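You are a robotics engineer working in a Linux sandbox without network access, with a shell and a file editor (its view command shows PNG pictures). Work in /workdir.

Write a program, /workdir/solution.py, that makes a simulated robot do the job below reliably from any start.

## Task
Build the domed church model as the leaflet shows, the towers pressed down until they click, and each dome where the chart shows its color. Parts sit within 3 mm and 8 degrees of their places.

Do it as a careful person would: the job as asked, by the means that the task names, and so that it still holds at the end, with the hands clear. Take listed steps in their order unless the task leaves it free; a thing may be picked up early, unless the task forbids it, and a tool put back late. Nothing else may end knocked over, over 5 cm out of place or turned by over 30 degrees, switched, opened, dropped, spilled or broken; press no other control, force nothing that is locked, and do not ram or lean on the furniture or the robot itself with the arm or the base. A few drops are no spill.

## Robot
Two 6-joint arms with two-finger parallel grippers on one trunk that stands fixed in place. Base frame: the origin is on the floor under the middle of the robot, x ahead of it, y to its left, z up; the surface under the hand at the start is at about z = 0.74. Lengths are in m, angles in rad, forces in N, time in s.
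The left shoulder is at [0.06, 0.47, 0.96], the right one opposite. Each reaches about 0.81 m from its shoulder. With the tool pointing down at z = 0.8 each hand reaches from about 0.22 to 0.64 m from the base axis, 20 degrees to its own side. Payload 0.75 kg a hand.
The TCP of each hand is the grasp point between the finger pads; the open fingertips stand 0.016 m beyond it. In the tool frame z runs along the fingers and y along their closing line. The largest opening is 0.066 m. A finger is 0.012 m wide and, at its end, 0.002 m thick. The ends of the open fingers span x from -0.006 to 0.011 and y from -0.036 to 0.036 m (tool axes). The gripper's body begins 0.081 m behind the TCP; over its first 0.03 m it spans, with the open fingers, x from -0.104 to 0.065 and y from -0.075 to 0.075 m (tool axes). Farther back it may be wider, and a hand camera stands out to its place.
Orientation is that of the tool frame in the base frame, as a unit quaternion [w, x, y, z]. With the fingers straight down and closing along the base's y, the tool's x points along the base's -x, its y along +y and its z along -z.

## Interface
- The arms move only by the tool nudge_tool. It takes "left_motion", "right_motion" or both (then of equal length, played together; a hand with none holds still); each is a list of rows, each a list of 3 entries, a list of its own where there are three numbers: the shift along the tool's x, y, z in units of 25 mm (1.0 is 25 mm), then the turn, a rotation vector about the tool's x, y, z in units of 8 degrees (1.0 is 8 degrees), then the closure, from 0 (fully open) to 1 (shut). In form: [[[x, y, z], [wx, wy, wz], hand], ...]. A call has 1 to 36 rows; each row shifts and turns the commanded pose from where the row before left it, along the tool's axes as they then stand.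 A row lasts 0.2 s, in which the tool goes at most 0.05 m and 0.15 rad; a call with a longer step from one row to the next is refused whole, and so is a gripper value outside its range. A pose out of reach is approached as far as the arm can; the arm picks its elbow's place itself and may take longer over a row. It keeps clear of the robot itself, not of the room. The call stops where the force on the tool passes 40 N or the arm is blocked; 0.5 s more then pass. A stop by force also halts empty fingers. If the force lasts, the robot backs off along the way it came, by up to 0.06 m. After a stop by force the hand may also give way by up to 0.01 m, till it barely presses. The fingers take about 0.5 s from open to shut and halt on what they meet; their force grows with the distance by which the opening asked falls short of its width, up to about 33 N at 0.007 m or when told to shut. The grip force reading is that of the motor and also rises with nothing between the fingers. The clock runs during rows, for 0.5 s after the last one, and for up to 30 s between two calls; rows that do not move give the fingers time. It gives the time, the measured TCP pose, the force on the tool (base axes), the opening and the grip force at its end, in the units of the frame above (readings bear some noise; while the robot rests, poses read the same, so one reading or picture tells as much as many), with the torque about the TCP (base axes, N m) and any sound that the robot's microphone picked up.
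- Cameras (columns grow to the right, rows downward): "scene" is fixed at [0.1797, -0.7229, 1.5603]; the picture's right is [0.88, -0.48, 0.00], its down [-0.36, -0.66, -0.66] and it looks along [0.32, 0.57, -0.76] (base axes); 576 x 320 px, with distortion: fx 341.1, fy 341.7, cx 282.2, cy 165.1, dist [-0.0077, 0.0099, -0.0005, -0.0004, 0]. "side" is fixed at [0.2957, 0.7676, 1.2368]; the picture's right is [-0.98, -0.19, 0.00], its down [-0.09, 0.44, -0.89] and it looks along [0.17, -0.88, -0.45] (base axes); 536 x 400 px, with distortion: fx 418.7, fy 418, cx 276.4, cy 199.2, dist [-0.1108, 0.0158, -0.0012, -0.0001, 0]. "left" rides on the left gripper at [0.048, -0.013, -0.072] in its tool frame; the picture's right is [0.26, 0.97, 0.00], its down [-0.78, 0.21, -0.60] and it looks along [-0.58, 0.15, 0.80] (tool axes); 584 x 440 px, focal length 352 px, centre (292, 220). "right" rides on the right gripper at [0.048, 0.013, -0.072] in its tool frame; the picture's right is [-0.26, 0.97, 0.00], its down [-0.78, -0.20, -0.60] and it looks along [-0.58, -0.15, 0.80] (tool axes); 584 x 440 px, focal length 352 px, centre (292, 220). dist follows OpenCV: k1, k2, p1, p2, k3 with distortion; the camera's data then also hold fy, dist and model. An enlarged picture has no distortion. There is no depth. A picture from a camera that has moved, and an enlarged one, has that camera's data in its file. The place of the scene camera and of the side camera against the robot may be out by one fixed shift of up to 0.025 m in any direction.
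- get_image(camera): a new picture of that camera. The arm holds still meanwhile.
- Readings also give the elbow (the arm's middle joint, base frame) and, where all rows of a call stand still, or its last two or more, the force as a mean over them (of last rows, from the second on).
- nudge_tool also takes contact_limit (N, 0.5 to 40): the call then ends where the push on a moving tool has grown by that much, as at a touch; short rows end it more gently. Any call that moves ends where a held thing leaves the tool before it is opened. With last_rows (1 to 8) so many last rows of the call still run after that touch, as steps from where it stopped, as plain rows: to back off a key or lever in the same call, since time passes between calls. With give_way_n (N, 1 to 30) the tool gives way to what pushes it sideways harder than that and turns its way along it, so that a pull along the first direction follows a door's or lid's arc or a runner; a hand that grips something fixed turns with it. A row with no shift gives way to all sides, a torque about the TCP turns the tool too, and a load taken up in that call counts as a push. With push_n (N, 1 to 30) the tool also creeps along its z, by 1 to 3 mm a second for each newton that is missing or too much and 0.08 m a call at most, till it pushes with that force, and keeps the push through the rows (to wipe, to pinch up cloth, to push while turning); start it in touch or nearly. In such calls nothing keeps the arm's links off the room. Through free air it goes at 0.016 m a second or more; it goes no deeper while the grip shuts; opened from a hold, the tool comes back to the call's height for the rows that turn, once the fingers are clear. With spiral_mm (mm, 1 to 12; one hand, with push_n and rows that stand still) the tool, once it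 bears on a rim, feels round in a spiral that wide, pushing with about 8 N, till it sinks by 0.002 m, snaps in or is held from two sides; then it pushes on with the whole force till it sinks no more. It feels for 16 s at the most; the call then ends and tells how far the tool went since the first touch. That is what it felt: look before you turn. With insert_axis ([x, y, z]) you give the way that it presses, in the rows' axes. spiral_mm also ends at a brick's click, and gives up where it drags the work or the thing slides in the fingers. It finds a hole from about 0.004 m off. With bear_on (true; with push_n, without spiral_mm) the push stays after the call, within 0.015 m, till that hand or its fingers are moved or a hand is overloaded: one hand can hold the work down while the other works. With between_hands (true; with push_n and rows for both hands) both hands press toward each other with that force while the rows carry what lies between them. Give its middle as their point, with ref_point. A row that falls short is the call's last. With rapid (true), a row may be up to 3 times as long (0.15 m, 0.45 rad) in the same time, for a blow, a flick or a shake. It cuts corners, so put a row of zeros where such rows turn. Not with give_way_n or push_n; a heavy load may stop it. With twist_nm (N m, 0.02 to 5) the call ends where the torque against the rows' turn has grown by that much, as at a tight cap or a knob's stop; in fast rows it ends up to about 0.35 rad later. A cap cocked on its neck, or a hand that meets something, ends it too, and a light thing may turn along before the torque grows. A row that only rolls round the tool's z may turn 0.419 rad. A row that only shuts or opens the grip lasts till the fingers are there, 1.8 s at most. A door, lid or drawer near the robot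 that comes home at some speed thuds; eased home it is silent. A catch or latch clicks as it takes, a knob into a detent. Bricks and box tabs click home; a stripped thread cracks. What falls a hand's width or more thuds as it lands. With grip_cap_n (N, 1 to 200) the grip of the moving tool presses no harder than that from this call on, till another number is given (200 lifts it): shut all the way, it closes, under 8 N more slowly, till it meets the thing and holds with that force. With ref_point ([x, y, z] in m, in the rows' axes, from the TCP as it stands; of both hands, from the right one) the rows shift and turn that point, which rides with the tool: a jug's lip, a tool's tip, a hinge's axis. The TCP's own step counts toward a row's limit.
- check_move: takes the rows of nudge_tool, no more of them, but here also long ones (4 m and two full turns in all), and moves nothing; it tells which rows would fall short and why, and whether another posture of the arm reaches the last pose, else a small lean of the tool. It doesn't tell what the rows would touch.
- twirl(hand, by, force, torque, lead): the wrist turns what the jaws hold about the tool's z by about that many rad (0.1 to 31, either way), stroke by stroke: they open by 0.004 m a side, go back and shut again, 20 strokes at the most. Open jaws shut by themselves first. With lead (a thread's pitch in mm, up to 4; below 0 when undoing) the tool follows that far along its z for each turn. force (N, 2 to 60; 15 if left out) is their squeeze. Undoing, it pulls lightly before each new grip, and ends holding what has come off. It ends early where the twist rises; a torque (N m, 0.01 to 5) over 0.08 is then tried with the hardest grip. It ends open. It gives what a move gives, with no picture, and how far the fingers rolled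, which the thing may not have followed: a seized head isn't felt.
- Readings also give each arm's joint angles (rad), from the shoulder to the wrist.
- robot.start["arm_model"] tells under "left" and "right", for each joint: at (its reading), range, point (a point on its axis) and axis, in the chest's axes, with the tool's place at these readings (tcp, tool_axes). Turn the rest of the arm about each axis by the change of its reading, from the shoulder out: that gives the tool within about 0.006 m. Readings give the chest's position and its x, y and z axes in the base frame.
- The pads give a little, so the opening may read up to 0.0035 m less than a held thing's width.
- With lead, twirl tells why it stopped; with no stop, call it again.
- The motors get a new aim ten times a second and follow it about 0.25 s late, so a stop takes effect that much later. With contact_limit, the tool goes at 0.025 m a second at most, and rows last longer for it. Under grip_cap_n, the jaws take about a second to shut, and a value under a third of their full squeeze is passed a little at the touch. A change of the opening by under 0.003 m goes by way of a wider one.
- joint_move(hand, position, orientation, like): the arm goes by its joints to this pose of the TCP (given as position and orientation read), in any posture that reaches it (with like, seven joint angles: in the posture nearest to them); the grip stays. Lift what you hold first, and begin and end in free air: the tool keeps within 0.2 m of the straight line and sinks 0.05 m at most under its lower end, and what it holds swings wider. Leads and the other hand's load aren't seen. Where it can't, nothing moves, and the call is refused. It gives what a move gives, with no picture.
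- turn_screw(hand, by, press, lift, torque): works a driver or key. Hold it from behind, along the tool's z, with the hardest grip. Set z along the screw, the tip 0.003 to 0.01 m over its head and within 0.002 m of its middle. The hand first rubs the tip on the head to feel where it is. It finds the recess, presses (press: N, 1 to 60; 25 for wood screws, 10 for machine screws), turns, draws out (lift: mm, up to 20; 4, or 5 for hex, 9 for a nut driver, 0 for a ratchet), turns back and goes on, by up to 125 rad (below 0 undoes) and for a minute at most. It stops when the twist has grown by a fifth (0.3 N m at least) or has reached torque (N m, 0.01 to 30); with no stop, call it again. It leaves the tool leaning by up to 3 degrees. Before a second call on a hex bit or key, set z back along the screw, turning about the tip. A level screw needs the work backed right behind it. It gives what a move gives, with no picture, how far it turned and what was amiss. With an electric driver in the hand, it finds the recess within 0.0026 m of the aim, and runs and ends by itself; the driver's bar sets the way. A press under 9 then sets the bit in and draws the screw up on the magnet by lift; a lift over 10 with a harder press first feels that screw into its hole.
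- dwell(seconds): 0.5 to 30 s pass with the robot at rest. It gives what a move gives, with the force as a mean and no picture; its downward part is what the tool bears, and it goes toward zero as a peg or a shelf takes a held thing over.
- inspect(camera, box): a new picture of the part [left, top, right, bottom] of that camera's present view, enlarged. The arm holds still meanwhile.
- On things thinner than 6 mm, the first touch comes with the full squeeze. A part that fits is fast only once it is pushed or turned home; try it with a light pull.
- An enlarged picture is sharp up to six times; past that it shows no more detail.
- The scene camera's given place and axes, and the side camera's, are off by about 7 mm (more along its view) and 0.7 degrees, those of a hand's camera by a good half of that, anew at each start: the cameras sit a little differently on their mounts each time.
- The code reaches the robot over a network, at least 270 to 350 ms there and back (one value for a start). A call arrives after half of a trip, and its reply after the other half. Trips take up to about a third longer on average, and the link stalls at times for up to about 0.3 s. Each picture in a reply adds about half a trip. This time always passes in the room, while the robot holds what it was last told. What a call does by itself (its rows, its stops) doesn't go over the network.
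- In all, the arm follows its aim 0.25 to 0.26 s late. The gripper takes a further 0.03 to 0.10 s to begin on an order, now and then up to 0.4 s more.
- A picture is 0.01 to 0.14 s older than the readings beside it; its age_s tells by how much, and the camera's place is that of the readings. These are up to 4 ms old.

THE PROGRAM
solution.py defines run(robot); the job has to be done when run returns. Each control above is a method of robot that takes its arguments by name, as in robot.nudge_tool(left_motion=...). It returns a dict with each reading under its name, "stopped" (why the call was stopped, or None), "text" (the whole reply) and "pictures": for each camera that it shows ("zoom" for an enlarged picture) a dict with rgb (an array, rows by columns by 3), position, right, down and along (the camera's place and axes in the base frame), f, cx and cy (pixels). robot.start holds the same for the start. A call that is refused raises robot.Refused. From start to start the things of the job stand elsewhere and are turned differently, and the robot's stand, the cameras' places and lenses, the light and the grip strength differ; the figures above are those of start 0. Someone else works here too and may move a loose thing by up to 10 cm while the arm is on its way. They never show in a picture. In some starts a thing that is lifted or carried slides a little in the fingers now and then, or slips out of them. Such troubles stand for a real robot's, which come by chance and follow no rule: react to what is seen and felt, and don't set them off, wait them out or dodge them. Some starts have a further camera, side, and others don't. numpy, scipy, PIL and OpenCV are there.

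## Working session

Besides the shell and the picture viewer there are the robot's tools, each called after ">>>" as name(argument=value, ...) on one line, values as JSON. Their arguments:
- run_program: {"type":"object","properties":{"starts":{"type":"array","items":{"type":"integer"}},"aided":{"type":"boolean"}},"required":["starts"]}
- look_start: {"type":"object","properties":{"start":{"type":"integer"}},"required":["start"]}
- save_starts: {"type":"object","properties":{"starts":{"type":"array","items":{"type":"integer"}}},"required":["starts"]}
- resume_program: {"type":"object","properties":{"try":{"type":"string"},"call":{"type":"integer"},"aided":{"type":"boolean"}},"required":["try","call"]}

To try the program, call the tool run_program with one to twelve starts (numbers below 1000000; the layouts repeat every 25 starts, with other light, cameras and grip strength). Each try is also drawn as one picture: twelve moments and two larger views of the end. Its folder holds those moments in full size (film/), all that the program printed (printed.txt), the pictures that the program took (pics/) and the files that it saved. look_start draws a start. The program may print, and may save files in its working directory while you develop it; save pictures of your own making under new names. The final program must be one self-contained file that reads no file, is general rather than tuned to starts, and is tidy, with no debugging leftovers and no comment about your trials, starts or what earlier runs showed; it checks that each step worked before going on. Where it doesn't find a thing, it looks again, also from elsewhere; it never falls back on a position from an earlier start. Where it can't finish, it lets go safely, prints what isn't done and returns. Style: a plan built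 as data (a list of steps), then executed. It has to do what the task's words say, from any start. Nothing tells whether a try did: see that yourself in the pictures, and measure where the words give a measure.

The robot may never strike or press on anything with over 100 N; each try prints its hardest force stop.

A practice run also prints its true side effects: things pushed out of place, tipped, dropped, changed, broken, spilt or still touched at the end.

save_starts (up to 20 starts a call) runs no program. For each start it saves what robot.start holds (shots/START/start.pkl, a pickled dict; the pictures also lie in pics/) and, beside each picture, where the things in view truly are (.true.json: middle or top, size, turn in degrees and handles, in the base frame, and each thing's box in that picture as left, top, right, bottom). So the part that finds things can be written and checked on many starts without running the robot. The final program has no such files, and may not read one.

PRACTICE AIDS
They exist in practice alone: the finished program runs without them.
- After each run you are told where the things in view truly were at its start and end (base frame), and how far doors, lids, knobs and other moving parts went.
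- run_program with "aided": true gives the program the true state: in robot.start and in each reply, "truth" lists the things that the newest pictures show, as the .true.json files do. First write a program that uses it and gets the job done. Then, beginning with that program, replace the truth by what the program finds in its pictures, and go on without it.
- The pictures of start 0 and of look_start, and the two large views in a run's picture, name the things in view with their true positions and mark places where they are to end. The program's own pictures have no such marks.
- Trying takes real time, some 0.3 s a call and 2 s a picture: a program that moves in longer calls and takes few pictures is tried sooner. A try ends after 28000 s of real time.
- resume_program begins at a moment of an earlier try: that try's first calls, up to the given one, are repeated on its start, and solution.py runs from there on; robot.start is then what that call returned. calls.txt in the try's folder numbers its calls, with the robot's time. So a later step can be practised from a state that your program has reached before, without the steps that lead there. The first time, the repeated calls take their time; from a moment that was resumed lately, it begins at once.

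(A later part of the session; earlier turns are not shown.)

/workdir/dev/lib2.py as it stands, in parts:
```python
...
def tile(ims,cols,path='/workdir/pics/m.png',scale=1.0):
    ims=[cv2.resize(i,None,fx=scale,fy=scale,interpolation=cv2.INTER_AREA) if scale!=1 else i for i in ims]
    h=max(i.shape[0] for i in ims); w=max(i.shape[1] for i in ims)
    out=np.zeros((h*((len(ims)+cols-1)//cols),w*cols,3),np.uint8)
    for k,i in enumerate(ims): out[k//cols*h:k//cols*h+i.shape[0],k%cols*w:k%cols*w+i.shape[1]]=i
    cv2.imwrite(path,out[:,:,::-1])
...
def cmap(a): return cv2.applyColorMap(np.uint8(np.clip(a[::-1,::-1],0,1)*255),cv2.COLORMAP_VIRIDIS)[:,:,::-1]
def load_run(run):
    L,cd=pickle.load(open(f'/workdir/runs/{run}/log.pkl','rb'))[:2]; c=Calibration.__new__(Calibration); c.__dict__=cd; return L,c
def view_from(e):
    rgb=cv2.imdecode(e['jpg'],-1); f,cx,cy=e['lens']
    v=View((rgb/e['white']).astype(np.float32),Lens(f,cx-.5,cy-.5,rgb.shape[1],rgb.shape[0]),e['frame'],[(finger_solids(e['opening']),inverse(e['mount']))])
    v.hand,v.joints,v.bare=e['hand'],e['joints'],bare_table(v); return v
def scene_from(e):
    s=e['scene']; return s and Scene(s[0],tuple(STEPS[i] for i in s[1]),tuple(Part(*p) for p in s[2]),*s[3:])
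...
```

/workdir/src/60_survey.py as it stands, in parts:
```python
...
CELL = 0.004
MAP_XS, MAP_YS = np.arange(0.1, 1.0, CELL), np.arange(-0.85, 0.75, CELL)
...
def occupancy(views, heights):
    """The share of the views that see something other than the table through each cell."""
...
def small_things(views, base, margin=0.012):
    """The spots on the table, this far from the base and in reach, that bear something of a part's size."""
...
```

```bash
cd /workdir; cat src/80_build*
```

```text
# ---------------------------------------------------------------------------
# Doing the work
# ---------------------------------------------------------------------------

# Where the left hand looks from: x, y, heading and lean (degrees); the right hand mirrors it
LOOKOUTS = np.array([(0.30, 0.05, 0, -10), (0.30, 0.28, 0, -15), (0.40, 0.18, 70, 0), (0.48, 0.24, 0, -5),
                     (0.42, 0.40, -60, 0), (0.55, 0.42, -110, 0), (0.52, 0.50, 0, -12), (0.30, 0.52, 0, -15)])
OTHER_LOOKOUTS = LOOKOUTS + (0.03, 0.05, -25, -3)

# Where the load is aimed at its peg, try by try: away from the shoulder, and across (mm)
TRIES = [(0, 0), (0, 0), (-1, 0), (1, 0), (0, 0.8), (0, -0.8), (-1.8, 0), (1.8, 0),
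         (-1, 1), (-1, -1), (1, 1), (1, -1), (-2.8, 0), (2.8, 0)]
MOST_MOVES, MOST_SETBACKS, MOST_STALLS = 70, 18, 4


def lookout(hand, x, y, heading, lean):
    return pose([x, y * SIDE[hand], 1.05], pointing(heading * DEG * SIDE[hand], lean * DEG))


def aligned(frame, target, sided):
    """The target's pose, turned about its axis to be as near to the frame as the part's shape allows."""
    turn = target[:3, :3].T @ frame[:3, :3]
    spin = np.arctan2(turn[1, 0] - turn[0, 1], turn[0, 0] + turn[1, 1])
    return target @ upright(np.zeros(3), spin - wrap(spin, np.pi / 4) if sided else spin)


def standoff(part, grip):
    """How far over the grip the fingers are well clear of the part."""
    kind = KINDS[part.kind]
    return (kind.radius if is_lying(part.frame) else kind.height - grip.height) * MM + 0.035


class Builder:
    def __init__(self, robot):
        self.calibration = Calibration(robot.start)
        self.arms = {hand: Arm(robot, hand, self.calibration) for hand in HANDS}
        self.planner = Planner(self.calibration)
        self.scene = None
        self.unseen = []  # built steps that the last look round did not bear out
        self.doubted = []  # steps whose sites have once seemed to be gone
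        self.busy = "right"  # the hand that is not parked
        self.load = None  # the part in that hand, with its pose in the tool's axes
        self.grip = None  # where that part is held
        self.attempt = None  # the pose at which that hand is trying to take or fit a part
        self.moves = 0

    @property
    def arm(self):
        return self.arms[self.busy]

    # --- getting about ---

    def outline(self):
        spheres = hand_spheres(self.busy, self.arm.opening())
        if self.load:
            spheres = np.vstack([spheres, part_spheres(KINDS[self.load.kind], self.load.frame)])
        return spheres

    def go(self, tool):
        arm = self.arm
        if self.scene is None:
            return arm.follow([arm.joints_for(tool)])
        for leg in self.planner.route(self.scene, arm.hand, arm.tool(), tool, self.outline()):
            if np.abs(leg - arm.joints()).max() > 0.01:
                arm.follow(leg, 0.04 if self.load else 0.07)

    def park(self):
        self.go(lookout(self.busy, *LOOKOUTS[-1]))

    def use(self, hand):
        if hand != self.busy:
            self.park()
            self.busy = hand

    def go_over(self, tool, height, scene):
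        self.go(self.planner.vantage(scene, self.busy, tool, height, self.outline()))

    def hover(self, tool, height):
        """Goes to this height over the pose, from above, so that the joints are set for going on down."""
        for rise, step in ((height + 0.012, 0.02), (height, 0.01)):
            self.arm.slide(shifted(tool, UP * rise), step)

    def rise(self, height):
        tool = self.arm.tool()
        self.arm.follow(self.planner.ascent(self.busy, tool, tool[2, 3] + height, 0)[1:], 0.025)

    # --- taking stock ---

    def look_around(self, lookouts):
        views = []
        for hand in HANDS:
            self.use(hand)
            for place in lookouts[::SIDE[hand]]:
                self.go(self.calibration.within_reach(hand, lookout(hand, *place)))
                if self.arm.closure:
                    self.arm.set_opening(FULL_OPENING)
                views.append(self.arm.look())
        return views

    def reframe(self, views):
        self.calibration.solve(6)
        for view in views:
            view.frame = self.calibration.camera(view.hand, view.joints)

    def calibrate(self, views):
        """Fits the arms' hidden errors to what they saw of their fingers, the base and the parts."""
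        calibration = self.calibration
        own = {hand: [view for view in views if view.hand == hand] for hand in HANDS}
        for hand in HANDS:
            fingers = find_jaws(own[hand], spread(6 * MM, 0.6 * DEG)).frame
            calibration.mount[hand] = inverse(fingers)
            calibration.mount_prior[hand] = inverse(fingers), spread(1.5 * MM, 0.35 * DEG)
            for view in own[hand]:
                view.foreground, view.depth = [(view.foreground[0][0], fingers)], None
                view.frame = calibration.camera(hand, view.joints)
        fits = find_base(views)
        if {view.hand for view, _ in fits} != set(HANDS):
            raise Trouble("the base is not in sight")
        calibration.add(on_table(fits[0][0].frame @ fits[0][1].frame), fits)
        self.reframe(views)
        base = calibration.stands[0]
        for name, spot in find_parts(views, small_things(views, base), [step.kind for step in STEPS])[0]:
            calibration.add(*standing_pose(views, name, spot))
        self.reframe(views)
        for hand in HANDS:
            for view in own[hand]:
                view.foreground = [(view.foreground[0][0], inverse(calibration.mount[hand]))]
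            fingers = find_jaws(own[hand], spread(3 * MM, 0.1 * DEG)).frame
            calibration.jaws[hand] = calibration.mount[hand] @ fingers
            calibration.mount[hand] = inverse(fingers)
        return on_table(calibration.stands[0])

    def take_stock(self):
        """Looks the table over; if a part is not found, once more from elsewhere."""
        views, first = self.look_around(LOOKOUTS), self.scene is None
        if first:
            base = self.calibrate(views)
            self.scene = Scene(base, (), (), [], *table_limits(views, base))
        self.scene, self.unseen = revised(self.scene, views, first)
        if self.scene.missing() or self.unseen:
            self.scene, self.unseen = revised(self.scene, self.look_around(OTHER_LOOKOUTS), False)

    # --- measuring at close range ---

    def see_part(self, part, doubt):
        """The part as it is before the open hand."""
        view, kind, others = self.arm.look(), KINDS[part.kind], self.scene.without(part).things()
        fit = fit_part(view, kind, part.frame, others, doubt)
        frame = view.frame @ fit.frame
        if fit.score < 0.08 or unlikeness(view, kind, frame, others) > 0.8 and fit.score < 0.2:
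            raise Trouble(f"the {part.kind} is not where it was")
        return Part(part.kind, aligned(part.frame, frame, kind.sided))

    def see_load(self, view):
        """Measures how the part lies in the fingers; False if that cannot be made out."""
        (name, held), mount, others = self.load, self.calibration.mount[self.busy], self.scene.things()
        kind, tool, pads = KINDS[name], view.frame @ inverse(mount), pads_of(self.grip)
        fit = fit_load(view, kind, tool, held, pads, others)
        if fit.score < 0.2:  # it may have slid down, or swung about the pads
            guesses = [held @ pose(-UP * slide * MM) for slide in (8, 16, 24) if kind.sided]
            guesses += [pose(pads, rot([0, swing * DEG, 0])) @ pose(-pads) @ held for swing in (-30, -15, 15, 30)]
            fits = [fit_load(view, kind, tool, guess, pads, others) for guess in guesses]
            fit = max([fit] + [other for other in fits if other.score > fit.score + 0.08], key=lambda fit: fit.score)
        if fit.score < 0.05:
            return not kind.sided and unlikeness(view, kind, tool @ held, others) < 0.6
        self.load = Part(name, mount @ fit.frame)
        self.grip = self.grip._replace(height=carry(inverse(self.load.frame), pads)[2] / MM)
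        return True

    def see_site(self, view, step, site, doubt, least):
        """Measures where the step's site is, from as much of the model as the view shows.

        A fit with less than the least score calls for a look round, but only once for each step.
        """
        others = [(KINDS[part.kind].solids, part.frame) for part in self.scene.loose]
        if self.load:
            others.append((KINDS[self.load.kind].solids, self.arm.tool() @ self.load.frame))
        model = [(solids, inverse(site_in_base(step)) @ place) for solids, place in self.scene.model()]
        fit = fit_in_room(view, model, site, spread(doubt, [0.3 * DEG, 0.3 * DEG, doubt / 0.2]), others,
                          levels=(4, 2, 1) if doubt > 2 * MM else (2, 1))
        if fit.score < least and fit.seen > 250 and step not in self.doubted:
            self.doubted.append(step)
            raise Trouble("the base is not where it was")
        if fit.score < 0.15:
            return site
        site = view.frame @ fit.frame
        self.scene = self.scene._replace(base=on_table(on_table(site) @ inverse(site_in_base(step))))
        return site

    # --- handling ---

    def holds_well(self):
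        opening = self.arm.opening()
        return opening > 0.001 and abs(opening + 0.0015 - self.grip.width * MM) < 0.005

    def check_grip(self):
        if not self.holds_well():
            raise Trouble(f"the {self.load.kind} is not held as it should be")

    def reach_for(self, part, hold):
        """Brings the open fingers down round the part; gives the part as seen from close by."""
        arm, pads, play, allowance = self.arm, pads_of(hold.grip), hold.grip.play * MM, np.zeros(3)
        part = self.see_part(part, 5 * MM)
        for attempt in range(4):
            self.hover(shifted(part.frame @ hold.take, allowance), 0.014)
            part = self.see_part(part, 2 * MM)
            goal = carry(part.frame, UP * hold.grip.height * MM)
            arm.descend(pads, goal + allowance, -0.8 * play)
            miss = carry(arm.tool(), pads) - goal
            if np.hypot(*miss[:2]) < 1.8 * MM and abs(miss[2]) < play * (1 + attempt / 5):
                return part
            allowance[:2] -= np.clip(0.5 * miss[:2], -1.5 * MM, 1.5 * MM)
        raise Trouble(f"the fingers do not get round the {part.kind}")

    def pick(self, part, hold):
        self.use(hold.hand)
        arm, scene, self.grip = self.arm, self.scene, hold.grip
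        arm.set_opening(grip_opening(hold.grip), rest=3)
        self.attempt = part.frame @ hold.take
        self.go_over(self.attempt, standoff(part, hold.grip), scene.without(part))
        self.scene = scene.without(part)
        try:
            part = self.reach_for(part, hold)
        except Trouble:
            self.scene = scene
            raise
        held = inverse(arm.tool()) @ part.frame
        arm.set_opening(hold.grip.width * MM + 0.003, rest=2)
        arm.set_opening(0, rest=5)
        self.load = Part(part.kind, shifted(held, [0, -carry(held, UP * hold.grip.height * MM)[1], 0]))
        self.check_grip()
        self.attempt = None
        self.rise(0.03)
        self.check_grip()

    def carrying(self, target):
        """The tool's pose that puts the load at the target."""
        frame = aligned(self.arm.tool() @ self.load.frame, target, KINDS[self.load.kind].sided)
        return frame @ inverse(self.load.frame)

    def load_over(self, target):
        """The load's pose in the target's axes."""
        return inverse(target) @ self.arm.tool() @ self.load.frame

    def let_go(self):
        """Opens the fingers; gives the part as it was left."""
        part = Part(self.load.kind, self.arm.tool() @ self.load.frame)
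        self.load = None
        self.arm.set_opening(self.arm.opening() + FINGER_ROOM + 0.001)
        return part

    def set_down(self, tool, frame):
        """Stands or lays the load at this pose on the table, with the tool about as given."""
        arm = self.arm
        self.attempt = tool
        self.go_over(tool, 0.04, self.scene)
        sure = self.see_load(arm.look()) and self.holds_well()
        self.hover(self.carrying(frame), 0.012 if sure else 0.03)
        trail = arm.trail()
        arm.descend(self.load.frame[:3, 3], frame[:3, 3], 0.003 if sure else 0.02)
        arm.relax(trail)
        if sure and (arm.tool() @ self.load.frame - frame)[2, 3] > 0.007:
            raise Trouble(f"the {self.load.kind} does not get down to the table")
        part = self.let_go()
        self.rise(standoff(part, self.grip) - 0.012)
        self.scene = self.scene.with_part(Part(part.kind, part.frame if is_lying(frame) else on_table(part.frame)))

    def sight_on(self, step, site, doubt, least):
        self.check_grip()
        view = self.arm.look()
        if not self.see_load(view):
            raise Trouble(f"the {step.kind} cannot be made out in the fingers")
        return self.see_site(view, step, site, doubt, least)

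    def thread(self, step, site):
        """Lowers the load on to its peg, with a new aim whenever it lands on top."""
        arm, peg, first = self.arm, step.peg * MM, site
        for out, across in TRIES:
            self.hover(self.carrying(site), peg + 0.015)
            site = self.sight_on(step, shifted(first, (site - first)[:3, 3] * (1, 1, 0)), 1.2 * MM, 0.15)
            if tilt_of(self.load_over(site)) > 2.5 * DEG:
                self.hover(self.carrying(site), peg + 0.015)
            # the arm gives way outwards as the part lands, the more so if the hand leans
            miss = (rot(UP * azimuth(self.busy, site[:3, 3])) @ (out - 0.4, across, 0)
                    - arm.tool()[:3, 2] * (1.3, 1.3, 0))
            trail = arm.trail()
            arm.descend(self.load.frame[:3, 3], carry(site, UP * peg) + miss * MM, peg + 0.003)
            if arm.clicked() or self.load_over(site)[2, 3] < peg - 0.004:
                return site
            arm.relax(trail)
            self.rise(0.012)
        raise Trouble(f"the {step.kind} does not go on to its peg")

    def mount(self, hold, step):
        arm, site, clicks = self.arm, self.scene.site(step), step.kind.endswith("tower")
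        self.attempt = site @ hold.put
        self.go_over(self.attempt, step.peg * MM + 0.04, self.scene)
        arm.heard = []
        site = self.thread(step, self.sight_on(step, site, 4 * MM, 0.24))
        for _ in range(6 if clicks else 2):
            if not (arm.clicked() if clicks else self.load_over(site)[2, 3] < 1.5 * MM):
                arm.press(4)
        if clicks and not arm.clicked():
            raise Trouble(f"the {step.kind} does not click")
        part, before = self.let_go(), self.scene
        self.scene = before.with_steps([step])
        if not self.sits_well(step, site) or clicks and not arm.clicked():
            self.scene = before.with_part(part)
            raise Trouble(f"the {step.kind} does not sit well")
        self.rise(standoff(part, self.grip) - 0.012)

    def sits_well(self, step, site):
        """Whether the part between the open fingers is seen to be down on its peg."""
        view, kind, others = self.arm.look(), KINDS[step.kind], self.scene.without_step(step).things()
        site = self.see_site(view, step, site, 2 * MM, 0)
        fit = fit_in_room(view, [(kind.solids, ALONE)], site, spread([MM, MM, 4 * MM], 1.5 * DEG), others)
        frame = view.frame @ fit.frame
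        off = inverse(site) @ frame
        return unlikeness(view, kind, frame, others) < 0.75 and off[2, 3] < 4.5 * MM and tilt_of(off) < 7 * DEG

    # --- the job ---

    def clear_hand(self):
        """Gets the hand empty and out from among the parts."""
        if self.load and self.arm.opening() > 0.001:
            kind = KINDS[self.load.kind]
            if not self.holds_well() and kind.tip:  # it has slid down, and hangs by its top
                drop = kind.tip.height - self.grip.height
                self.load, self.grip = Part(self.load.kind, self.load.frame @ pose(-UP * drop * MM)), kind.tip
            self.rise(0.035)
            frame = self.planner.way_aside(self.scene, self.busy, self.load, self.grip)
            self.set_down(frame @ inverse(self.load.frame), frame)
        self.load = None
        if self.arm.tool()[2, 3] < 0.97:
            self.rise(0.05)

    def carry_out(self, move):
        self.moves += 1
        self.pick(move.part, move.hold)
        if isinstance(move.goal, Step):
            self.mount(move.hold, move.goal)
        else:
            self.set_down(move.goal @ move.hold.put, move.goal)
        self.attempt = None

    def work(self):
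        """Looks the table over and does the steps that are left, until it sees that none is."""
        self.take_stock()
        while (todo := self.scene.todo()) and self.moves < MOST_MOVES:
            self.carry_out(self.planner.next_move(self.scene, todo))
            if not self.scene.todo():
                self.take_stock()

    def succeeds(self, *actions):
        """Does these in turn, and notes the trouble if one fails."""
        try:
            for action in actions:
                action()
        except Trouble as trouble:
            print("Setback:", trouble)
            if self.attempt is not None:
                self.planner.failures.append((self.busy, self.attempt))
            self.attempt = None
            return False
        return True

    def build(self):
        setbacks = []  # how many moves had been begun at each of them
        while len(setbacks) < MOST_SETBACKS and setbacks.count(self.moves) < MOST_STALLS:
            if self.succeeds(self.clear_hand, self.work):
                break
            setbacks.append(self.moves)
        any(self.succeeds(self.clear_hand, self.park) for _ in range(3))
        built = self.scene.built if self.scene else ()
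        if left := [step.kind for step in STEPS if step not in built or step in self.unseen]:
            print("Not done, or not seen to be:", ", ".join(left))
        else:
            print("The model is built.")


def run(robot):
    Builder(robot).build()
```

```bash
cd /workdir; cat dev/t_s3.py; echo ------; cat dev/t_s4.py; echo ------; cat dev/t_a6.py; echo -----; cat dev/lib2.py; echo ------; cat dev/trace.py; echo -----; cat dev/exp3.py; cat /tmp/ed.py
```

```text
exec(open('/workdir/dev/lib2.py').read())
# survey after each drop: usage t_s3.py run:n ...
def describe(p): return '%s %s %s'%(p.kind,(carry(p.frame,UP*KINDS[p.kind].height/2*MM)/MM).round().astype(int),'LYING h%.0f t%.0f'%(np.arctan2(*p.frame[1::-1,2])/DEG,tilt_of(p.frame)/DEG) if is_lying(p.frame) else '')
_lu=least_unlikeness; U=[]
def least_unlikeness(v,name,spot,*a):
    r=_lu(v,name,spot,*a); U.append((name[:5],(spot/MM).round().astype(int).tolist(),round(float(r),2),len(nearest_views(v,spot)))); return r
for a in sys.argv[1:]:
    run,n=a.split(':'); n=int(n); L,c=load_run(run); V=[view_from(e) for e in L[n-15:n+1]]; sc=scene_from(L[n]); t=time.time(); U.clear()
    new,unseen=revised(sc,V,False)
    print(a,'%.0fs'%(time.time()-t),'built',len(new.built),'missing',new.missing(),'unseen',[s.kind for s in unseen],[describe(p) for p in new.loose if not any(p is q for q in sc.loose)])
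    print('    ',[u for u in U if u[2]<0.75 or u[1][2]>745 and u[2]<0.9],flush=True)
    pickle.dump(((new.base,[STEPS.index(s) for s in new.built],[tuple(p) for p in new.loose],*new[3:]),c.__dict__),open(f'/tmp/sc_{run}_{n}.pkl','wb'))
------
exec(open('/workdir/dev/lib2.py').read())
def load_scene(a):
    s,cd=pickle.load(open('/tmp/sc_%s.pkl'%a.replace(':','_'),'rb')); c=Calibration.__new__(Calibration); c.__dict__=cd
    return scene_from({'scene':s}),c
def lr(T): return '%.0f/%.0f'%(np.arccos(np.clip(-T[2,2],-1,1))/DEG*(1 if T[2,0]<0 else -1),np.arcsin(T[2,1])/DEG)
if __name__=='__main__':
  for a in sys.argv[1:]:
    sc,c=load_scene(a); P=Planner(c)
    for p in sc.loose:
        if over_base(sc.base,p.frame[:3,3],0):
            o=P.taking(sc,p); h=join(o,o)
            print(a,p.kind,'LYING'*int(is_lying(p.frame)),(carry(inverse(sc.base),carry(p.frame,UP*.022))/MM)[:2].round()-DECK_MIDDLE,'cost %.1f'%o.costs.min(),h.hand,h.grip,lr(p.frame@h.take),lr(h.take))
------
__name__='x'; exec(open('/workdir/dev/t_a3.py').read())
def lean_roll(T): return '%.0f/%.0f'%(np.arccos(-T[2,2])/DEG*(1 if T[2,0]<0 else -1),np.arcsin(T[2,1])/DEG)
def sim(sc,c,tag):
    P=Planner(c); txt=[]; t=time.process_time(); k=0
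    sc=functools.reduce(Scene.with_part,sc.loose,sc._replace(loose=()))
    try:
        for stage in PLAN:
            while todo:=[s for s in stage if s not in sc.built]:
                m=P.next_move(sc,todo); k+=1; assert k<40; h=m.hold; step=isinstance(m.goal,Step)
                a=m.part.frame@h.take; b=(sc.site(m.goal) if step else m.goal)@h.put; s2=sc.without(m.part); K=KINDS[m.part.kind]
                S=hand_spheres(h.hand,grip_opening(h.grip)); g=[P.gaps(s2,h.hand,c.joints_for(h.hand,T[None]),S)[0]/MM for T in (a,b)]
                va=P.vantage(s2,h.hand,a,standoff(m.part,h.grip),S); P.route(sc,h.hand,lookout(h.hand,*LOOKOUTS[-1]),va,S)
                SL=np.vstack([hand_spheres(h.hand,h.grip.width*MM),part_spheres(K,inverse(h.take))]); vb=P.vantage(s2,h.hand,b,.052,SL); P.route(s2,h.hand,c.within_reach(h.hand,shifted(a,UP*.03)),vb,SL)
                if h.cost>3.5 or h.grip is K.tip or min(g)<6 or abs(a[2,1])>.05: txt.append('%s%s%s %s %s gaps %.0f,%.0f c%.1f'%(m.part.kind[:5],'' if step else '>T',' TIP'*(h.grip is K.tip),h.hand[0],lean_roll(a),*g,h.cost))
                sc=s2.with_steps([m.goal]) if step else s2.with_part(Part(m.part.kind,m.goal))
    except Trouble as e: txt.append('TROUBLE '+str(e))
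    print(tag,'moves',k,'%.0fs'%(time.process_time()-t),'; '.join(txt),flush=True)
if sys.argv[1:]:
  for a in sys.argv[1:]:
    run,n=a.split(':'); sc,c,L=state(run,int(n)); sim(sc,c,a)
-----
import sys,os,pickle,time,glob,json
sys.path.insert(0,'/workdir/dev')
for f in sorted(glob.glob('/workdir/src/*.py')):
    exec(compile(open(f).read(),f,'exec'))
np.set_printoptions(precision=3,suppress=True,linewidth=200)
def load_log(run):
    out=[]
    for e in pickle.load(open(f'/workdir/runs/{run}/log.pkl','rb')):
        if e[0]=='skip': continue
        tag,h,r,P,tw=e; P=dict(P); P['rgb']=cv2.imdecode(P['rgb'],-1); out.append((tag,h,r,P,tw))
    return out
def load_start(n): return pickle.load(open(f'/workdir/shots/{n}/start.pkl','rb'))
def tile(ims,cols,path='/workdir/pics/m.png',scale=1.0):
    ims=[cv2.resize(i,None,fx=scale,fy=scale,interpolation=cv2.INTER_AREA) if scale!=1 else i for i in ims]
    h=max(i.shape[0] for i in ims); w=max(i.shape[1] for i in ims)
    out=np.zeros((h*((len(ims)+cols-1)//cols),w*cols,3),np.uint8)
    for k,i in enumerate(ims): out[k//cols*h:k//cols*h+i.shape[0],k%cols*w:k%cols*w+i.shape[1]]=i
    cv2.imwrite(path,out[:,:,::-1])
def u8(a,gain=(182,165,140)): return np.clip(a*gain,0,255).astype(np.uint8)
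def overlay(view,things,crop=True,size=(584,440),margin=10):
    lens=view.lens
    if crop:
        lo,hi=lens.window(np.vstack([carry(things[0][1],s.corners*MM) for s in things[0][0]]),margin)
        c=(lo+hi)/2; k=min(size[0]/max((hi-lo)[0],1),size[1]/max((hi-lo)[1],1))
    else: c=lens.size/2; k=size[0]/lens.size[0]
    M=np.array([[k,0,size[0]/2-k*c[0]],[0,k,size[1]/2-k*c[1]]])
    im=cv2.warpAffine(view.colour,M,size,flags=cv2.INTER_CUBIC)
    L=Lens(lens.f*k,*(M@np.r_[lens.centre,1]),*size)
    d=draw(L,list(things)+view.foreground,view.frame[2,:3])
    a,b=u8(im),u8(d.colour)
    e=cv2.Canny(b,40,80)>0
    o=a.copy(); o[e]=(0,255,255)
    return a,o,b
class FakeRobot:
    def __init__(s,start): s.start=start
def replay(run):
    n=int(run.split('start')[1]); st=load_start(n); c=Calibration(st); rb=FakeRobot(st); A={h:Arm(rb,h,c) for h in HANDS}; V=[]
    for tag,h,r,P,tw in load_log(run):
        A[h].reply=r; v=A[h].view_of(P); v.tag=tag; V.append(v)
    return st,c,A,V
RUNS=[os.path.basename(p) for p in sorted(glob.glob('/workdir/runs/01[89]_start*'))]
def truth(n):
    d={}
    for f in glob.glob(f'/workdir/shots/{n}/pics/*.true.json'):
        j=json.load(open(f)); j=j if isinstance(j,list) else j['things']
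        for t in j: d[(t['name'],tuple(np.round(t['centre'],3)))]=t
    return list(d.values())
def cmap(a): return cv2.applyColorMap(np.uint8(np.clip(a[::-1,::-1],0,1)*255),cv2.COLORMAP_VIRIDIS)[:,:,::-1]
def load_run(run):
    L,cd=pickle.load(open(f'/workdir/runs/{run}/log.pkl','rb'))[:2]; c=Calibration.__new__(Calibration); c.__dict__=cd; return L,c
def view_from(e):
    rgb=cv2.imdecode(e['jpg'],-1); f,cx,cy=e['lens']
    v=View((rgb/e['white']).astype(np.float32),Lens(f,cx-.5,cy-.5,rgb.shape[1],rgb.shape[0]),e['frame'],[(finger_solids(e['opening']),inverse(e['mount']))])
    v.hand,v.joints,v.bare=e['hand'],e['joints'],bare_table(v); return v
def scene_from(e):
    s=e['scene']; return s and Scene(s[0],tuple(STEPS[i] for i in s[1]),tuple(Part(*p) for p in s[2]),*s[3:])
def things_of(e):
    "things in the camera's axes as measured in this picture"
    sc=scene_from(e); C=inverse(e['frame']); first=[]; load=e['load']
    for c in e['calls']:
        if c[0]=='load': load=(c[1][0],c[2])
        if c[0]=='site': sc=sc._replace(base=c[-1]@inverse(site_in_base(STEPS[c[1]])))
        if c[0]=='part': first.append((KINDS[c[1][0]].solids,C@c[2]))
    if load: first.insert(0,(KINDS[load[0]].solids,inverse(e['mount'])@load[1]))
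    return first+[(s,C@f) for s,f in sc.things()]
------


# ---- tracing (development only)
import pickle,time,traceback,resource
np.set_printoptions(precision=1,suppress=True,linewidth=220)
_L=[]; _S={'n':-1,'b':None,'fits':[],'un':[]}
def _plain(sc): return sc and (sc.base,[STEPS.index(s) for s in sc.built],[tuple(p) for p in sc.loose],sc.clutter,sc.table_edge,sc.easel_foot)
def _say(*a): print('%4.0f'%max(x.reply['t'] for x in _S['b'].arms.values()),*a,flush=True)
def _tw(a,b):
    e=twist_between(a,b); return '(%.1f %.1f %.1f|%.1f %.1f %.1f)'%(*e[:3]/MM,*e[3:]/DEG)
def _wrap(cls,name,after=None,before=None):
    f=getattr(cls,name)
    def g(self,*a,**k):
        m=before(self,*a,**k) if before else None
        r=f(self,*a,**k)
        if after: after(self,m,r,*a,**k)
        return r
    setattr(cls,name,g)
def _view(self,m,v,P):
    b=_S['b']; _S['n']+=1
    _L.append(dict(n=_S['n'],hand=self.hand,jpg=cv2.imencode('.jpg',P['rgb'],[cv2.IMWRITE_JPEG_QUALITY,93,cv2.IMWRITE_JPEG_SAMPLING_FACTOR,0x111111])[1],lens=(P['f'],P['cx'],P['cy']),white=np.median(P['rgb'].reshape(-1,3)[::50]/np.maximum(v.colour.reshape(-1,3)[::50],1e-3),0),frame=v.frame,joints=v.joints,opening=self.opening(),
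        mount=self.calibration.mount[self.hand],scene=_plain(b.scene),load=b.load and tuple(b.load),calls=[],t=self.reply['t']))
_wrap(Arm,'view_of',_view)
def _look(self):
    r=self.robot.get_image(camera=self.hand); v=self.view_of(r['pictures'][self.hand]); _L[-1]['truth']=r.get('truth'); return v
Arm.look=_look
_wrap(View,'fit',lambda s,m,r,*a,**k:_S['fits'].append(r) or _S['fits'].__delitem__(slice(0,-9)))
_un=unlikeness
def unlikeness(*a,**k):
    r=_un(*a,**k); _S['un']=_S['un'][-5:]+[r]; return r
_it=is_there
def is_there(views,name,frame,others):
    _S['un']=[]; r=_it(views,name,frame,others); np.median(_S['un'] or 1)>0.45 and _S.setdefault('there',[]).append('%s%s:%.2f/%d'%('' if r else 'GONE ',name[:4],np.median(_S['un'] or 0),len(_S['un']))); return r
_wrap(Builder,'__init__',before=lambda s,*a:_S.update(b=s))
def _sp(s,m,r,part,*a):
    _say('  #%d part'%_S['n'],_tw(part.frame,r.frame),'s%.2f u%.2f'%(max(f.score for f in _S['fits'][-(3 if KINDS[part.kind].sided and not is_lying(part.frame) else 1):]),_S['un'][-1])); _L[-1]['calls'].append(('part',tuple(part),r.frame))
_wrap(Builder,'see_part',_sp)
def _sl(s,m,r,view):
    a,b=m.frame,s.load.frame; g=UP*s.grip.height*MM
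    _say('  #%d load'%_S['n'],(carry(b,g)-carry(a,g))/MM,'tilt',np.cross(a[:3,2],b[:3,2])/DEG,'s%.2f w%.1f h%.0f'%(max(f.score for f in _S["fits"]),s.arm.opening()/MM,s.grip.height)); _L[-1]['calls'].append(('load',tuple(m),s.load.frame))
_wrap(Builder,'see_load',_sl,lambda s,v:_S['fits'].clear() or s.load)
def _ss(s,m,r,view,step,site,doubt,least):
    _S['site']=r; _say('  #%d site'%_S['n'],_tw(site,r),'s%.2f n%d'%(_S['fits'][-1].score,_S['fits'][-1].seen)); _L[-1]['calls'].append(('site',STEPS.index(step),site,doubt,r))
_wrap(Builder,'see_site',_ss)
_F=lambda s:'F%s %s'%(np.round(s.reply[s.hand+'_ft_force']).astype(int),s.reply.get('heard') or '')
def _off(s):
    b=_S['b']; st=_S.get('site'); 
    if st is None or not b.load: return ''
    e=(s.tool()@b.load.frame)[:3,3]-st[:3,3]; az=azimuth(s.hand,st[:3,3]); e=rot(-UP*az)@e/MM
    return 'foot r%.1f t%.1f z%.1f'%tuple(e)
def _db(s,point,goal,beyond): _S['hop']=(point,goal,[]); _L[-1]['goal']=goal; _pl(s,0,0)
def _da(s,m,r,*a):
    l=np.array(_S['hop'][2]); _S['hop']=None; i=np.argmax(l[:,2]<1.5) if (l[:,2]<1.5).any() else -1
    _say('    descend n%d land r%.1f t%.1f | end r%.1f t%.1f z%.1f | free %.1f F%.1f'%(len(l),*l[i,:2],*l[-1,:3],l[l[:,2]>3,3].max(initial=-9),l[-1,3]),*s.heard[-2:]); _S.setdefault('stairs',[]).append((_S['n'],l))
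_wrap(Arm,'descend',_da,_db)
def _pl(s,m,r,*a,**k):
    if _S.get('hop'): p,g,l=_S['hop']; l.append([*rot(-UP*azimuth(s.hand,g))@(carry(s.tool(),p)-g)/MM,s.reply[s.hand+'_ft_force'][2]])
    h=s.reply.get('heard')
    if a: _S.setdefault('plays',[]).append((s.reply['t'],s.hand,s.aim[:3].astype('f4'),read_tool(s.reply,s.hand)[:3].astype('f4'),s.lead.astype('f4'),np.float32(s.reply[s.hand+'_ft_force']),len(a[0]),bool(_S['b'].load),s.reply['text'][:s.reply['text'].find('t:')][:300]))
    if h and h!='snap' and a: _say('    HEARD',h)
_wrap(Arm,'play',_pl)
def _cm(s,m,r,step,*a):
    r or _say('  NOT SITTING')
    f=_S['fits'][-1]; o=inverse(_S['site'])@_L[-1]['frame']@f.frame; _say('  #%d mounted s%.2f u%.2f'%(_S['n'],f.score,_S['un'][-1]),o[:3,3]/MM,'tilt %.1f'%(tilt_of(o)/DEG))
_wrap(Builder,'sits_well',_cm)
_wrap(Arm,'press',lambda s,m,r,f:_say('    press',f,_off(s),_F(s)),lambda s,f:s.tool())
_wrap(Builder,'pick',None,lambda s,p,h:_S.update(site=None) or _say('PICK',p.kind,'LYING'*int(is_lying(p.frame)),(p.frame[:2,3]/MM).round(),h.hand,'TIP'*(h.grip is KINDS[p.kind].tip),'lean %s (%s) cost %.1f'%(_lr(p.frame@h.take),_lr(h.take),h.cost)))
def _lr(T): return '%.0f/%.0f'%(np.arccos(np.clip(-T[2,2],-1,1))/DEG*(1 if T[2,0]<0 else -1),np.arcsin(T[2,1])/DEG)
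_wrap(Builder,'check_grip',None,lambda s:s.attempt is not None and _S.get('site') is None and _say('    w%.1f'%(s.arm.opening()/MM)))
_wrap(Arm,'take_aim_from_reading',None,lambda s:hasattr(s,'aim') and _say('    RE-AIM',_tw(read_tool(s.reply,s.hand),s.aim)))
_wrap(Builder,'mount',None,lambda s,h,st:_say('MOUNT',st.kind,(s.scene.site(st)[:3,3]/MM).round()))
_wrap(Builder,'set_down',None,lambda s,h,F:_say('SET DOWN',(F[:2,3]/MM).round(),'LYING'*int(is_lying(F))))
_wrap(Builder,'take_stock',lambda s,m,r:_say('STOCK #%d base'%_S['n'],(s.scene.base[:2,3]/MM).round(),'%.0f'%(yaw_of(s.scene.base)/DEG),len(s.scene.built),'built',len(s.scene.loose),'loose',[(p.kind,(carry(p.frame,UP*KINDS[p.kind].height/2*MM)/MM).round().tolist(),round(np.arctan2(*p.frame[1::-1,2])/DEG)) for p in s.scene.loose if is_lying(p.frame)],'missing',s.scene.missing(),len(s.scene.clutter),'clutter',*_S.pop('there',[])) or _dump())
_T=Trouble.__init__
def _ti(s,*a): _T(s,*a); _S['hop']=None; _S['b'] and _say('TROUBLE',str(a[0])[:90],'#%d'%_S['n'],'scores',[round(float(f.score),2) for f in _S['fits'][-3:]],'u',np.round(_S['un'][-1:],2).tolist(),'tool',(_S['b'].arm.tool()[:3,3]/MM).round(),'w%.1f'%(_S['b'].arm.opening()/MM))
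Trouble.__init__=_ti
def _dump(): pickle.dump((_L,_S['b'].calibration.__dict__|{'sightings':[]},_S.get('stairs'),_plain(_S['b'].scene),_S.get('plays')),open('log.pkl','wb'))
_run=run
def run(robot):
    import sys; out=sys.stdout; sys.stdout=open('trace.txt','w'); t0=time.time()
    try: _run(robot)
    except Exception: traceback.print_exc(file=sys.stdout); raise
    finally:
        sys.stdout.close(); sys.stdout=out; b=_S['b']; _dump()
        T=open('trace.txt').read().split('\n')
        print('built',b.scene and len(b.scene.built),'pics',len(_L),'real %.0fs cpu %.0fs mem %d'%(time.time()-t0,time.process_time(),resource.getrusage(0).ru_maxrss/1e3),*[l[:75] for l in T if 'TROUBLE' in l][:6],T[-2][:100],sep='; ')
-----

# ---- experiment: release parts over the base (development only)
def _drop(b,rng):
    arm=b.arm; tool=arm.tool(); sph=b.outline()
    for _ in range(200):
        xy=carry(b.scene.base,np.r_[DECK_MIDDLE*MM+rng.uniform(-0.11,0.11,2),0])
        R=pointing(azimuth(b.busy,xy),rng.uniform(0,25)*DEG)
        for z in np.arange(0.8,1.08,0.005):
            T=pose(np.r_[xy[:2],z],R); j=b.calibration.joints_for(b.busy,T)
            if leeway(j)>0.02 and b.planner.gaps(b.scene,b.busy,j[None],sph)[0]>0.035: break
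        else: continue
        if z<0.99:
            b.go(T); print('DROP',b.load.kind,(T[:3,3]/MM).round()); b.load=None; arm.set_opening(FULL_OPENING,rest=8); return
def _work(self):
    rng=np.random.default_rng(int(abs(self.arms['left'].reply['left_position'][0])*1e4)+int(abs(self.arms['right'].reply['right_position'][1])*1e4))
    if not hasattr(self,'n0'): self.n0=int(rng.choice([3,6,8,9,9,9,10,11,12,13,14,15,16])); self.fake=[]
    self.take_stock()
    while len(self.fake)<3:
        todo=next(t for t in ([s for s in st if s not in self.scene.built and s not in self.fake] for st in PLAN) if t)
        if len(self.scene.built)<self.n0: self.carry_out(self.planner.next_move(self.scene,todo)); continue
        parts=[(self.planner.taking(self.scene,p),p) for p in self.scene.loose if p.kind in [s.kind for s in todo]]
        o,p=min(parts,key=lambda x:x[0].costs.min()); self.fake.append(next(s for s in todo if s.kind==p.kind))
        self.pick(p,join(o,o)); _drop(self,rng); self.attempt=None
        self.look_around(LOOKOUTS); print('SURVEY',_S['n']); _dump()
Builder.work=_work
MOST_SETBACKS=4
def sub(path,old,new):
    path='/workdir/src/'+[f for f in __import__('os').listdir('/workdir/src') if f.startswith(path)][0]
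    s=open(path).read(); assert old in s,(path,old[:70]); open(path,'w').write(s.replace(old,new,1))
```

```bash
cd /workdir; (timeout 560 python dev/t_s3.py 040_start49:33 041_start42:114 041_start47:154 041_start48:121 041_start34:144 > /tmp/o1.txt 2>&1 &) ; timeout 560 python dev/t_s3.py 041_start1:159 041_start2:161 041_start6:151 041_start8:100 > /tmp/o2.txt 2>&1; sleep 20; cat /tmp/o1.txt /tmp/o2.txt; cat dev/t_a3.py
```

```text
040_start49:33 13s built 0 missing [] unseen [] ['short tower [ 471 -127  788] LYING h-43 t89']
     [('short', [476, -126, 774], 0.18, 5), ('short', [256, 94, 740], 0.72, 3), ('short', [388, 530, 740], 0.53, 2)]
041_start42:114 51s built 8 missing [] unseen [] ['central tower [ 355 -139  760] LYING h-176 t89', 'yellow dome [ 304 -218  766] ', 'teal dome [501 -18 789] LYING h-17 t77', 'green dome [ 470 -455  770] ', 'tree [321  49 755] LYING h-159 t80']
     [('green', [320, 50, 740], 0.55, 4), ('green', [472, -454, 740], 0.14, 5), ('teal ', [320, 50, 740], 0.6, 4), ('yello', [480, -10, 774], 0.63, 5), ('yello', [304, -218, 740], 0.4, 4), ('yello', [356, -138, 740], 0.65, 4), ('yello', [472, -454, 740], 0.6, 5), ('yello', [540, 534, 740], 0.71, 5), ('centr', [480, -10, 774], 0.7, 5), ('centr', [304, -218, 740], 0.63, 4), ('centr', [348, 530, 740], 0.69, 2), ('centr', [356, -138, 740], 0.46, 4), ('centr', [540, 534, 740], 0.43, 5), ('tree', [480, -10, 774], 0.82, 5), ('tree', [224, 646, 740], 0.37, 2), ('tree', [320, 50, 740], 0.09, 4), ('tree', [472, -454, 740], 0.7, 5), ('tree', [676, 678, 740], 0.68, 3)]
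041_start47:154 36s built 14 missing ['blue dome'] unseen [] ['orange dome [450  25 804] ', 'green dome [621 580 759] LYING h-169 t77']
     [('blue ', [236, -62, 740], 0.71, 3), ('blue ', [480, 586, 740], 0.27, 3), ('orang', [448, 18, 774], 0.19, 4), ('orang', [384, 582, 740], 0.56, 2), ('orang', [576, 594, 740], 0.51, 4), ('orang', [624, 578, 740], 0.72, 3), ('green', [624, 578, 740], 0.33, 3)]
041_start48:121 9s built 16 missing [] unseen [] ['green dome [435  77 793] LYING h171 t77']
     [('green', [432, 70, 774], 0.58, 3)]
041_start34:144 31s built 9 missing [] unseen [] ['pink dome [490 140 755] LYING h96 t77', 'yellow dome [ 369 -123  755] LYING h-134 t77', 'teal dome [525  61 789] LYING h119 t77']
     [('yello', [516, 70, 774], 0.68, 3), ('yello', [372, -118, 740], 0.12, 4), ('yello', [572, 586, 740], 0.67, 4), ('pink ', [516, 70, 774], 0.55, 3), ('pink ', [380, 590, 740], 0.54, 2), ('pink ', [488, 134, 740], 0.4, 4), ('teal ', [516, 70, 774], 0.81, 3)]
041_start1:159 42s built 11 missing ['pink dome'] unseen [] ['purple dome [ 565 -129  800] ', 'green dome [ 486 -122  804] ']
     [('pink ', [484, -122, 774], 0.66, 5), ('pink ', [564, -122, 774], 0.6, 4), ('pink ', [380, 482, 740], 0.54, 2), ('green', [484, -122, 774], 0.43, 5), ('purpl', [564, -122, 774], 0.43, 4), ('purpl', [700, 622, 740], 0.72, 2)]
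041_start2:161 33s built 16 missing ['red dome'] unseen [] ['tent spire [ 472 -485  751] LYING h-25 t98', 'gold dome [506 -93 786] LYING h43 t77']
     [('red d', [504, -98, 774], 0.42, 3), ('red d', [392, 478, 740], 0.6, 2), ('red d', [468, -478, 740], 0.33, 5), ('red d', [576, 482, 740], 0.5, 5), ('gold ', [504, -98, 774], 0.24, 3), ('gold ', [392, 478, 740], 0.67, 2), ('gold ', [468, -478, 740], 0.58, 5), ('tent ', [504, -98, 774], 0.4, 3), ('tent ', [392, 478, 740], 0.55, 2), ('tent ', [468, -478, 740], 0.23, 5), ('tent ', [576, 482, 740], 0.6, 5)]
041_start6:151 23s built 14 missing [] unseen [] ['orange dome [ 499 -151  793] LYING h-95 t77', 'green dome [667  11 759] LYING h89 t77', 'blue dome [365 411 755] LYING h179 t118']
     [('green', [660, 10, 740], 0.32, 3), ('orang', [508, -154, 774], 0.22, 4), ('orang', [528, 438, 740], 0.37, 5), ('orang', [660, 10, 740], 0.69, 3), ('blue ', [360, 418, 740], 0.24, 4), ('blue ', [432, 434, 740], 0.24, 5)]
041_start8:100 23s built 6 missing ['tall tower'] unseen [] ['tall tower [455 -22 812] ', 'central tower [488 205 760] LYING h123 t89']
     [('centr', [460, -26, 774], 0.32, 5), ('centr', [392, 578, 740], 0.66, 2), ('centr', [496, 194, 740], 0.28, 5), ('centr', [584, 582, 740], 0.42, 3), ('tall ', [460, -26, 774], 0.13, 5), ('tall ', [264, 334, 740], 0.74, 3), ('tall ', [392, 578, 740], 0.56, 2), ('tall ', [496, 194, 740], 0.46, 5), ('tall ', [584, 582, 740], 0.45, 3)]
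exec(open('/workdir/dev/lib2.py').read())
def state(run,n=None):
    D=pickle.load(open(f'/workdir/runs/{run}/log.pkl','rb')); L,c=load_run(run)
    if n is not None and L[n]['calls'] and L[n]['calls'][0][0]=='part': return scene_from(L[n]).with_part(Part(*L[n]['calls'][0][1])),c,L
    return (scene_from(L[n]) if n is not None else scene_from(dict(scene=D[3]))),c,L
def why(sc,c,name,frame,hand,grips=None,leans=LEANS):
    K=KINDS[name]
    for grip in grips or (K.body,K.tip):
        if not grip: continue
        print(' ',name,hand,grip)
        for lean in leans:
            T=np.array([frame@tool_on(grip,h,lean,r) for h in np.arange(0,360,45 if K.sided else 15)*DEG for r in ([0] if K.sided or grip.width<15 else ROLLS)])
            q=c.joints_for(hand,T); up=c.joints_for(hand,T+np.outer(np.r_[UP*0.012,0],[0,0,0,1])); room=np.minimum(leeway(q),leeway(up))
            gap=clearance(sc,T,q,hand_spheres(hand,grip_opening(grip)))
            m=np.minimum(room/0.01,gap/0.002-1); i=m.argmax()
            if m[i]>-9: print('    lean %.0f best room %.3f gap %.1f q'%(lean/DEG,room[i],gap[i]/MM),q[i].round(2),'| max room %.3f (gap %.1f)'%(room.max(),gap[room.argmax()]/MM))
if __name__=='__main__':
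    sc,c,L=state('037_start24'); p=[p for p in sc.loose if p.kind=='yellow dome'][0]; print(p.frame[:3,3],sc.easel_foot[((p.frame[1,3]-MAP_YS[0])/CELL).astype(int)]); why(sc.without(p),c,*p,'right')
    sc,c,L=state('038_start12'); p=max([p for p in sc.loose if p.kind=='short tower'],key=lambda p:p.frame[0,3]); print(p.frame[:3,3],yaw_of(p.frame)/DEG,sc.easel_foot[((p.frame[1,3]-MAP_YS[0])/CELL).astype(int)]); why(sc.without(p),c,*p,'right')
    sc,c,L=state('038_start20',16)
    for s in PLAN[0]:
        print(sc.site(s)[:3,3],Planner(c).options(sc,s.kind,sc.site(s),True).costs.min(1))
    s=PLAN[0][1]; 
    for s in PLAN[0]:
        if Planner(c).options(sc,s.kind,sc.site(s),True).costs.min()>3: why(sc,c,s.kind,sc.site(s),'right',[KINDS[s.kind].body]); why(sc,c,s.kind,sc.site(s),'left',[KINDS[s.kind].body])
    L,c=load_run('037_start20'); 
    T=pose([.199,-.504,.913],pointing(0,40*DEG)); print(c.joints_for('right',T))
```

```bash
cd /workdir; cat > dev/t_o1.py <<'E'
exec(open('/workdir/dev/lib2.py').read())
ims=[]
for a in sys.argv[1:]:
    run,n=a.split(':'); n=int(n); L,c=load_run(run); V=[view_from(e) for e in L[n-15:n+1]]; sc=scene_from(L[n])
    f=occupancy(V,(0.014,0.022,0.03)); im=cmap(f).copy()
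    for s in small_things(V,sc.base,0.004):
        i,j=(s[0]-MAP_XS[0])/CELL,(s[1]-MAP_YS[0])/CELL; cv2.circle(im,(int(len(MAP_YS)-1-j),int(len(MAP_XS)-1-i)),7,(255,0,0),1)
    ims.append(im)
tile(ims,2,scale=1.6)
E
python dev/t_o1.py 041_start47:154 041_start6:151 041_start2:161 040_start49:33
```

```text
(no output)
```

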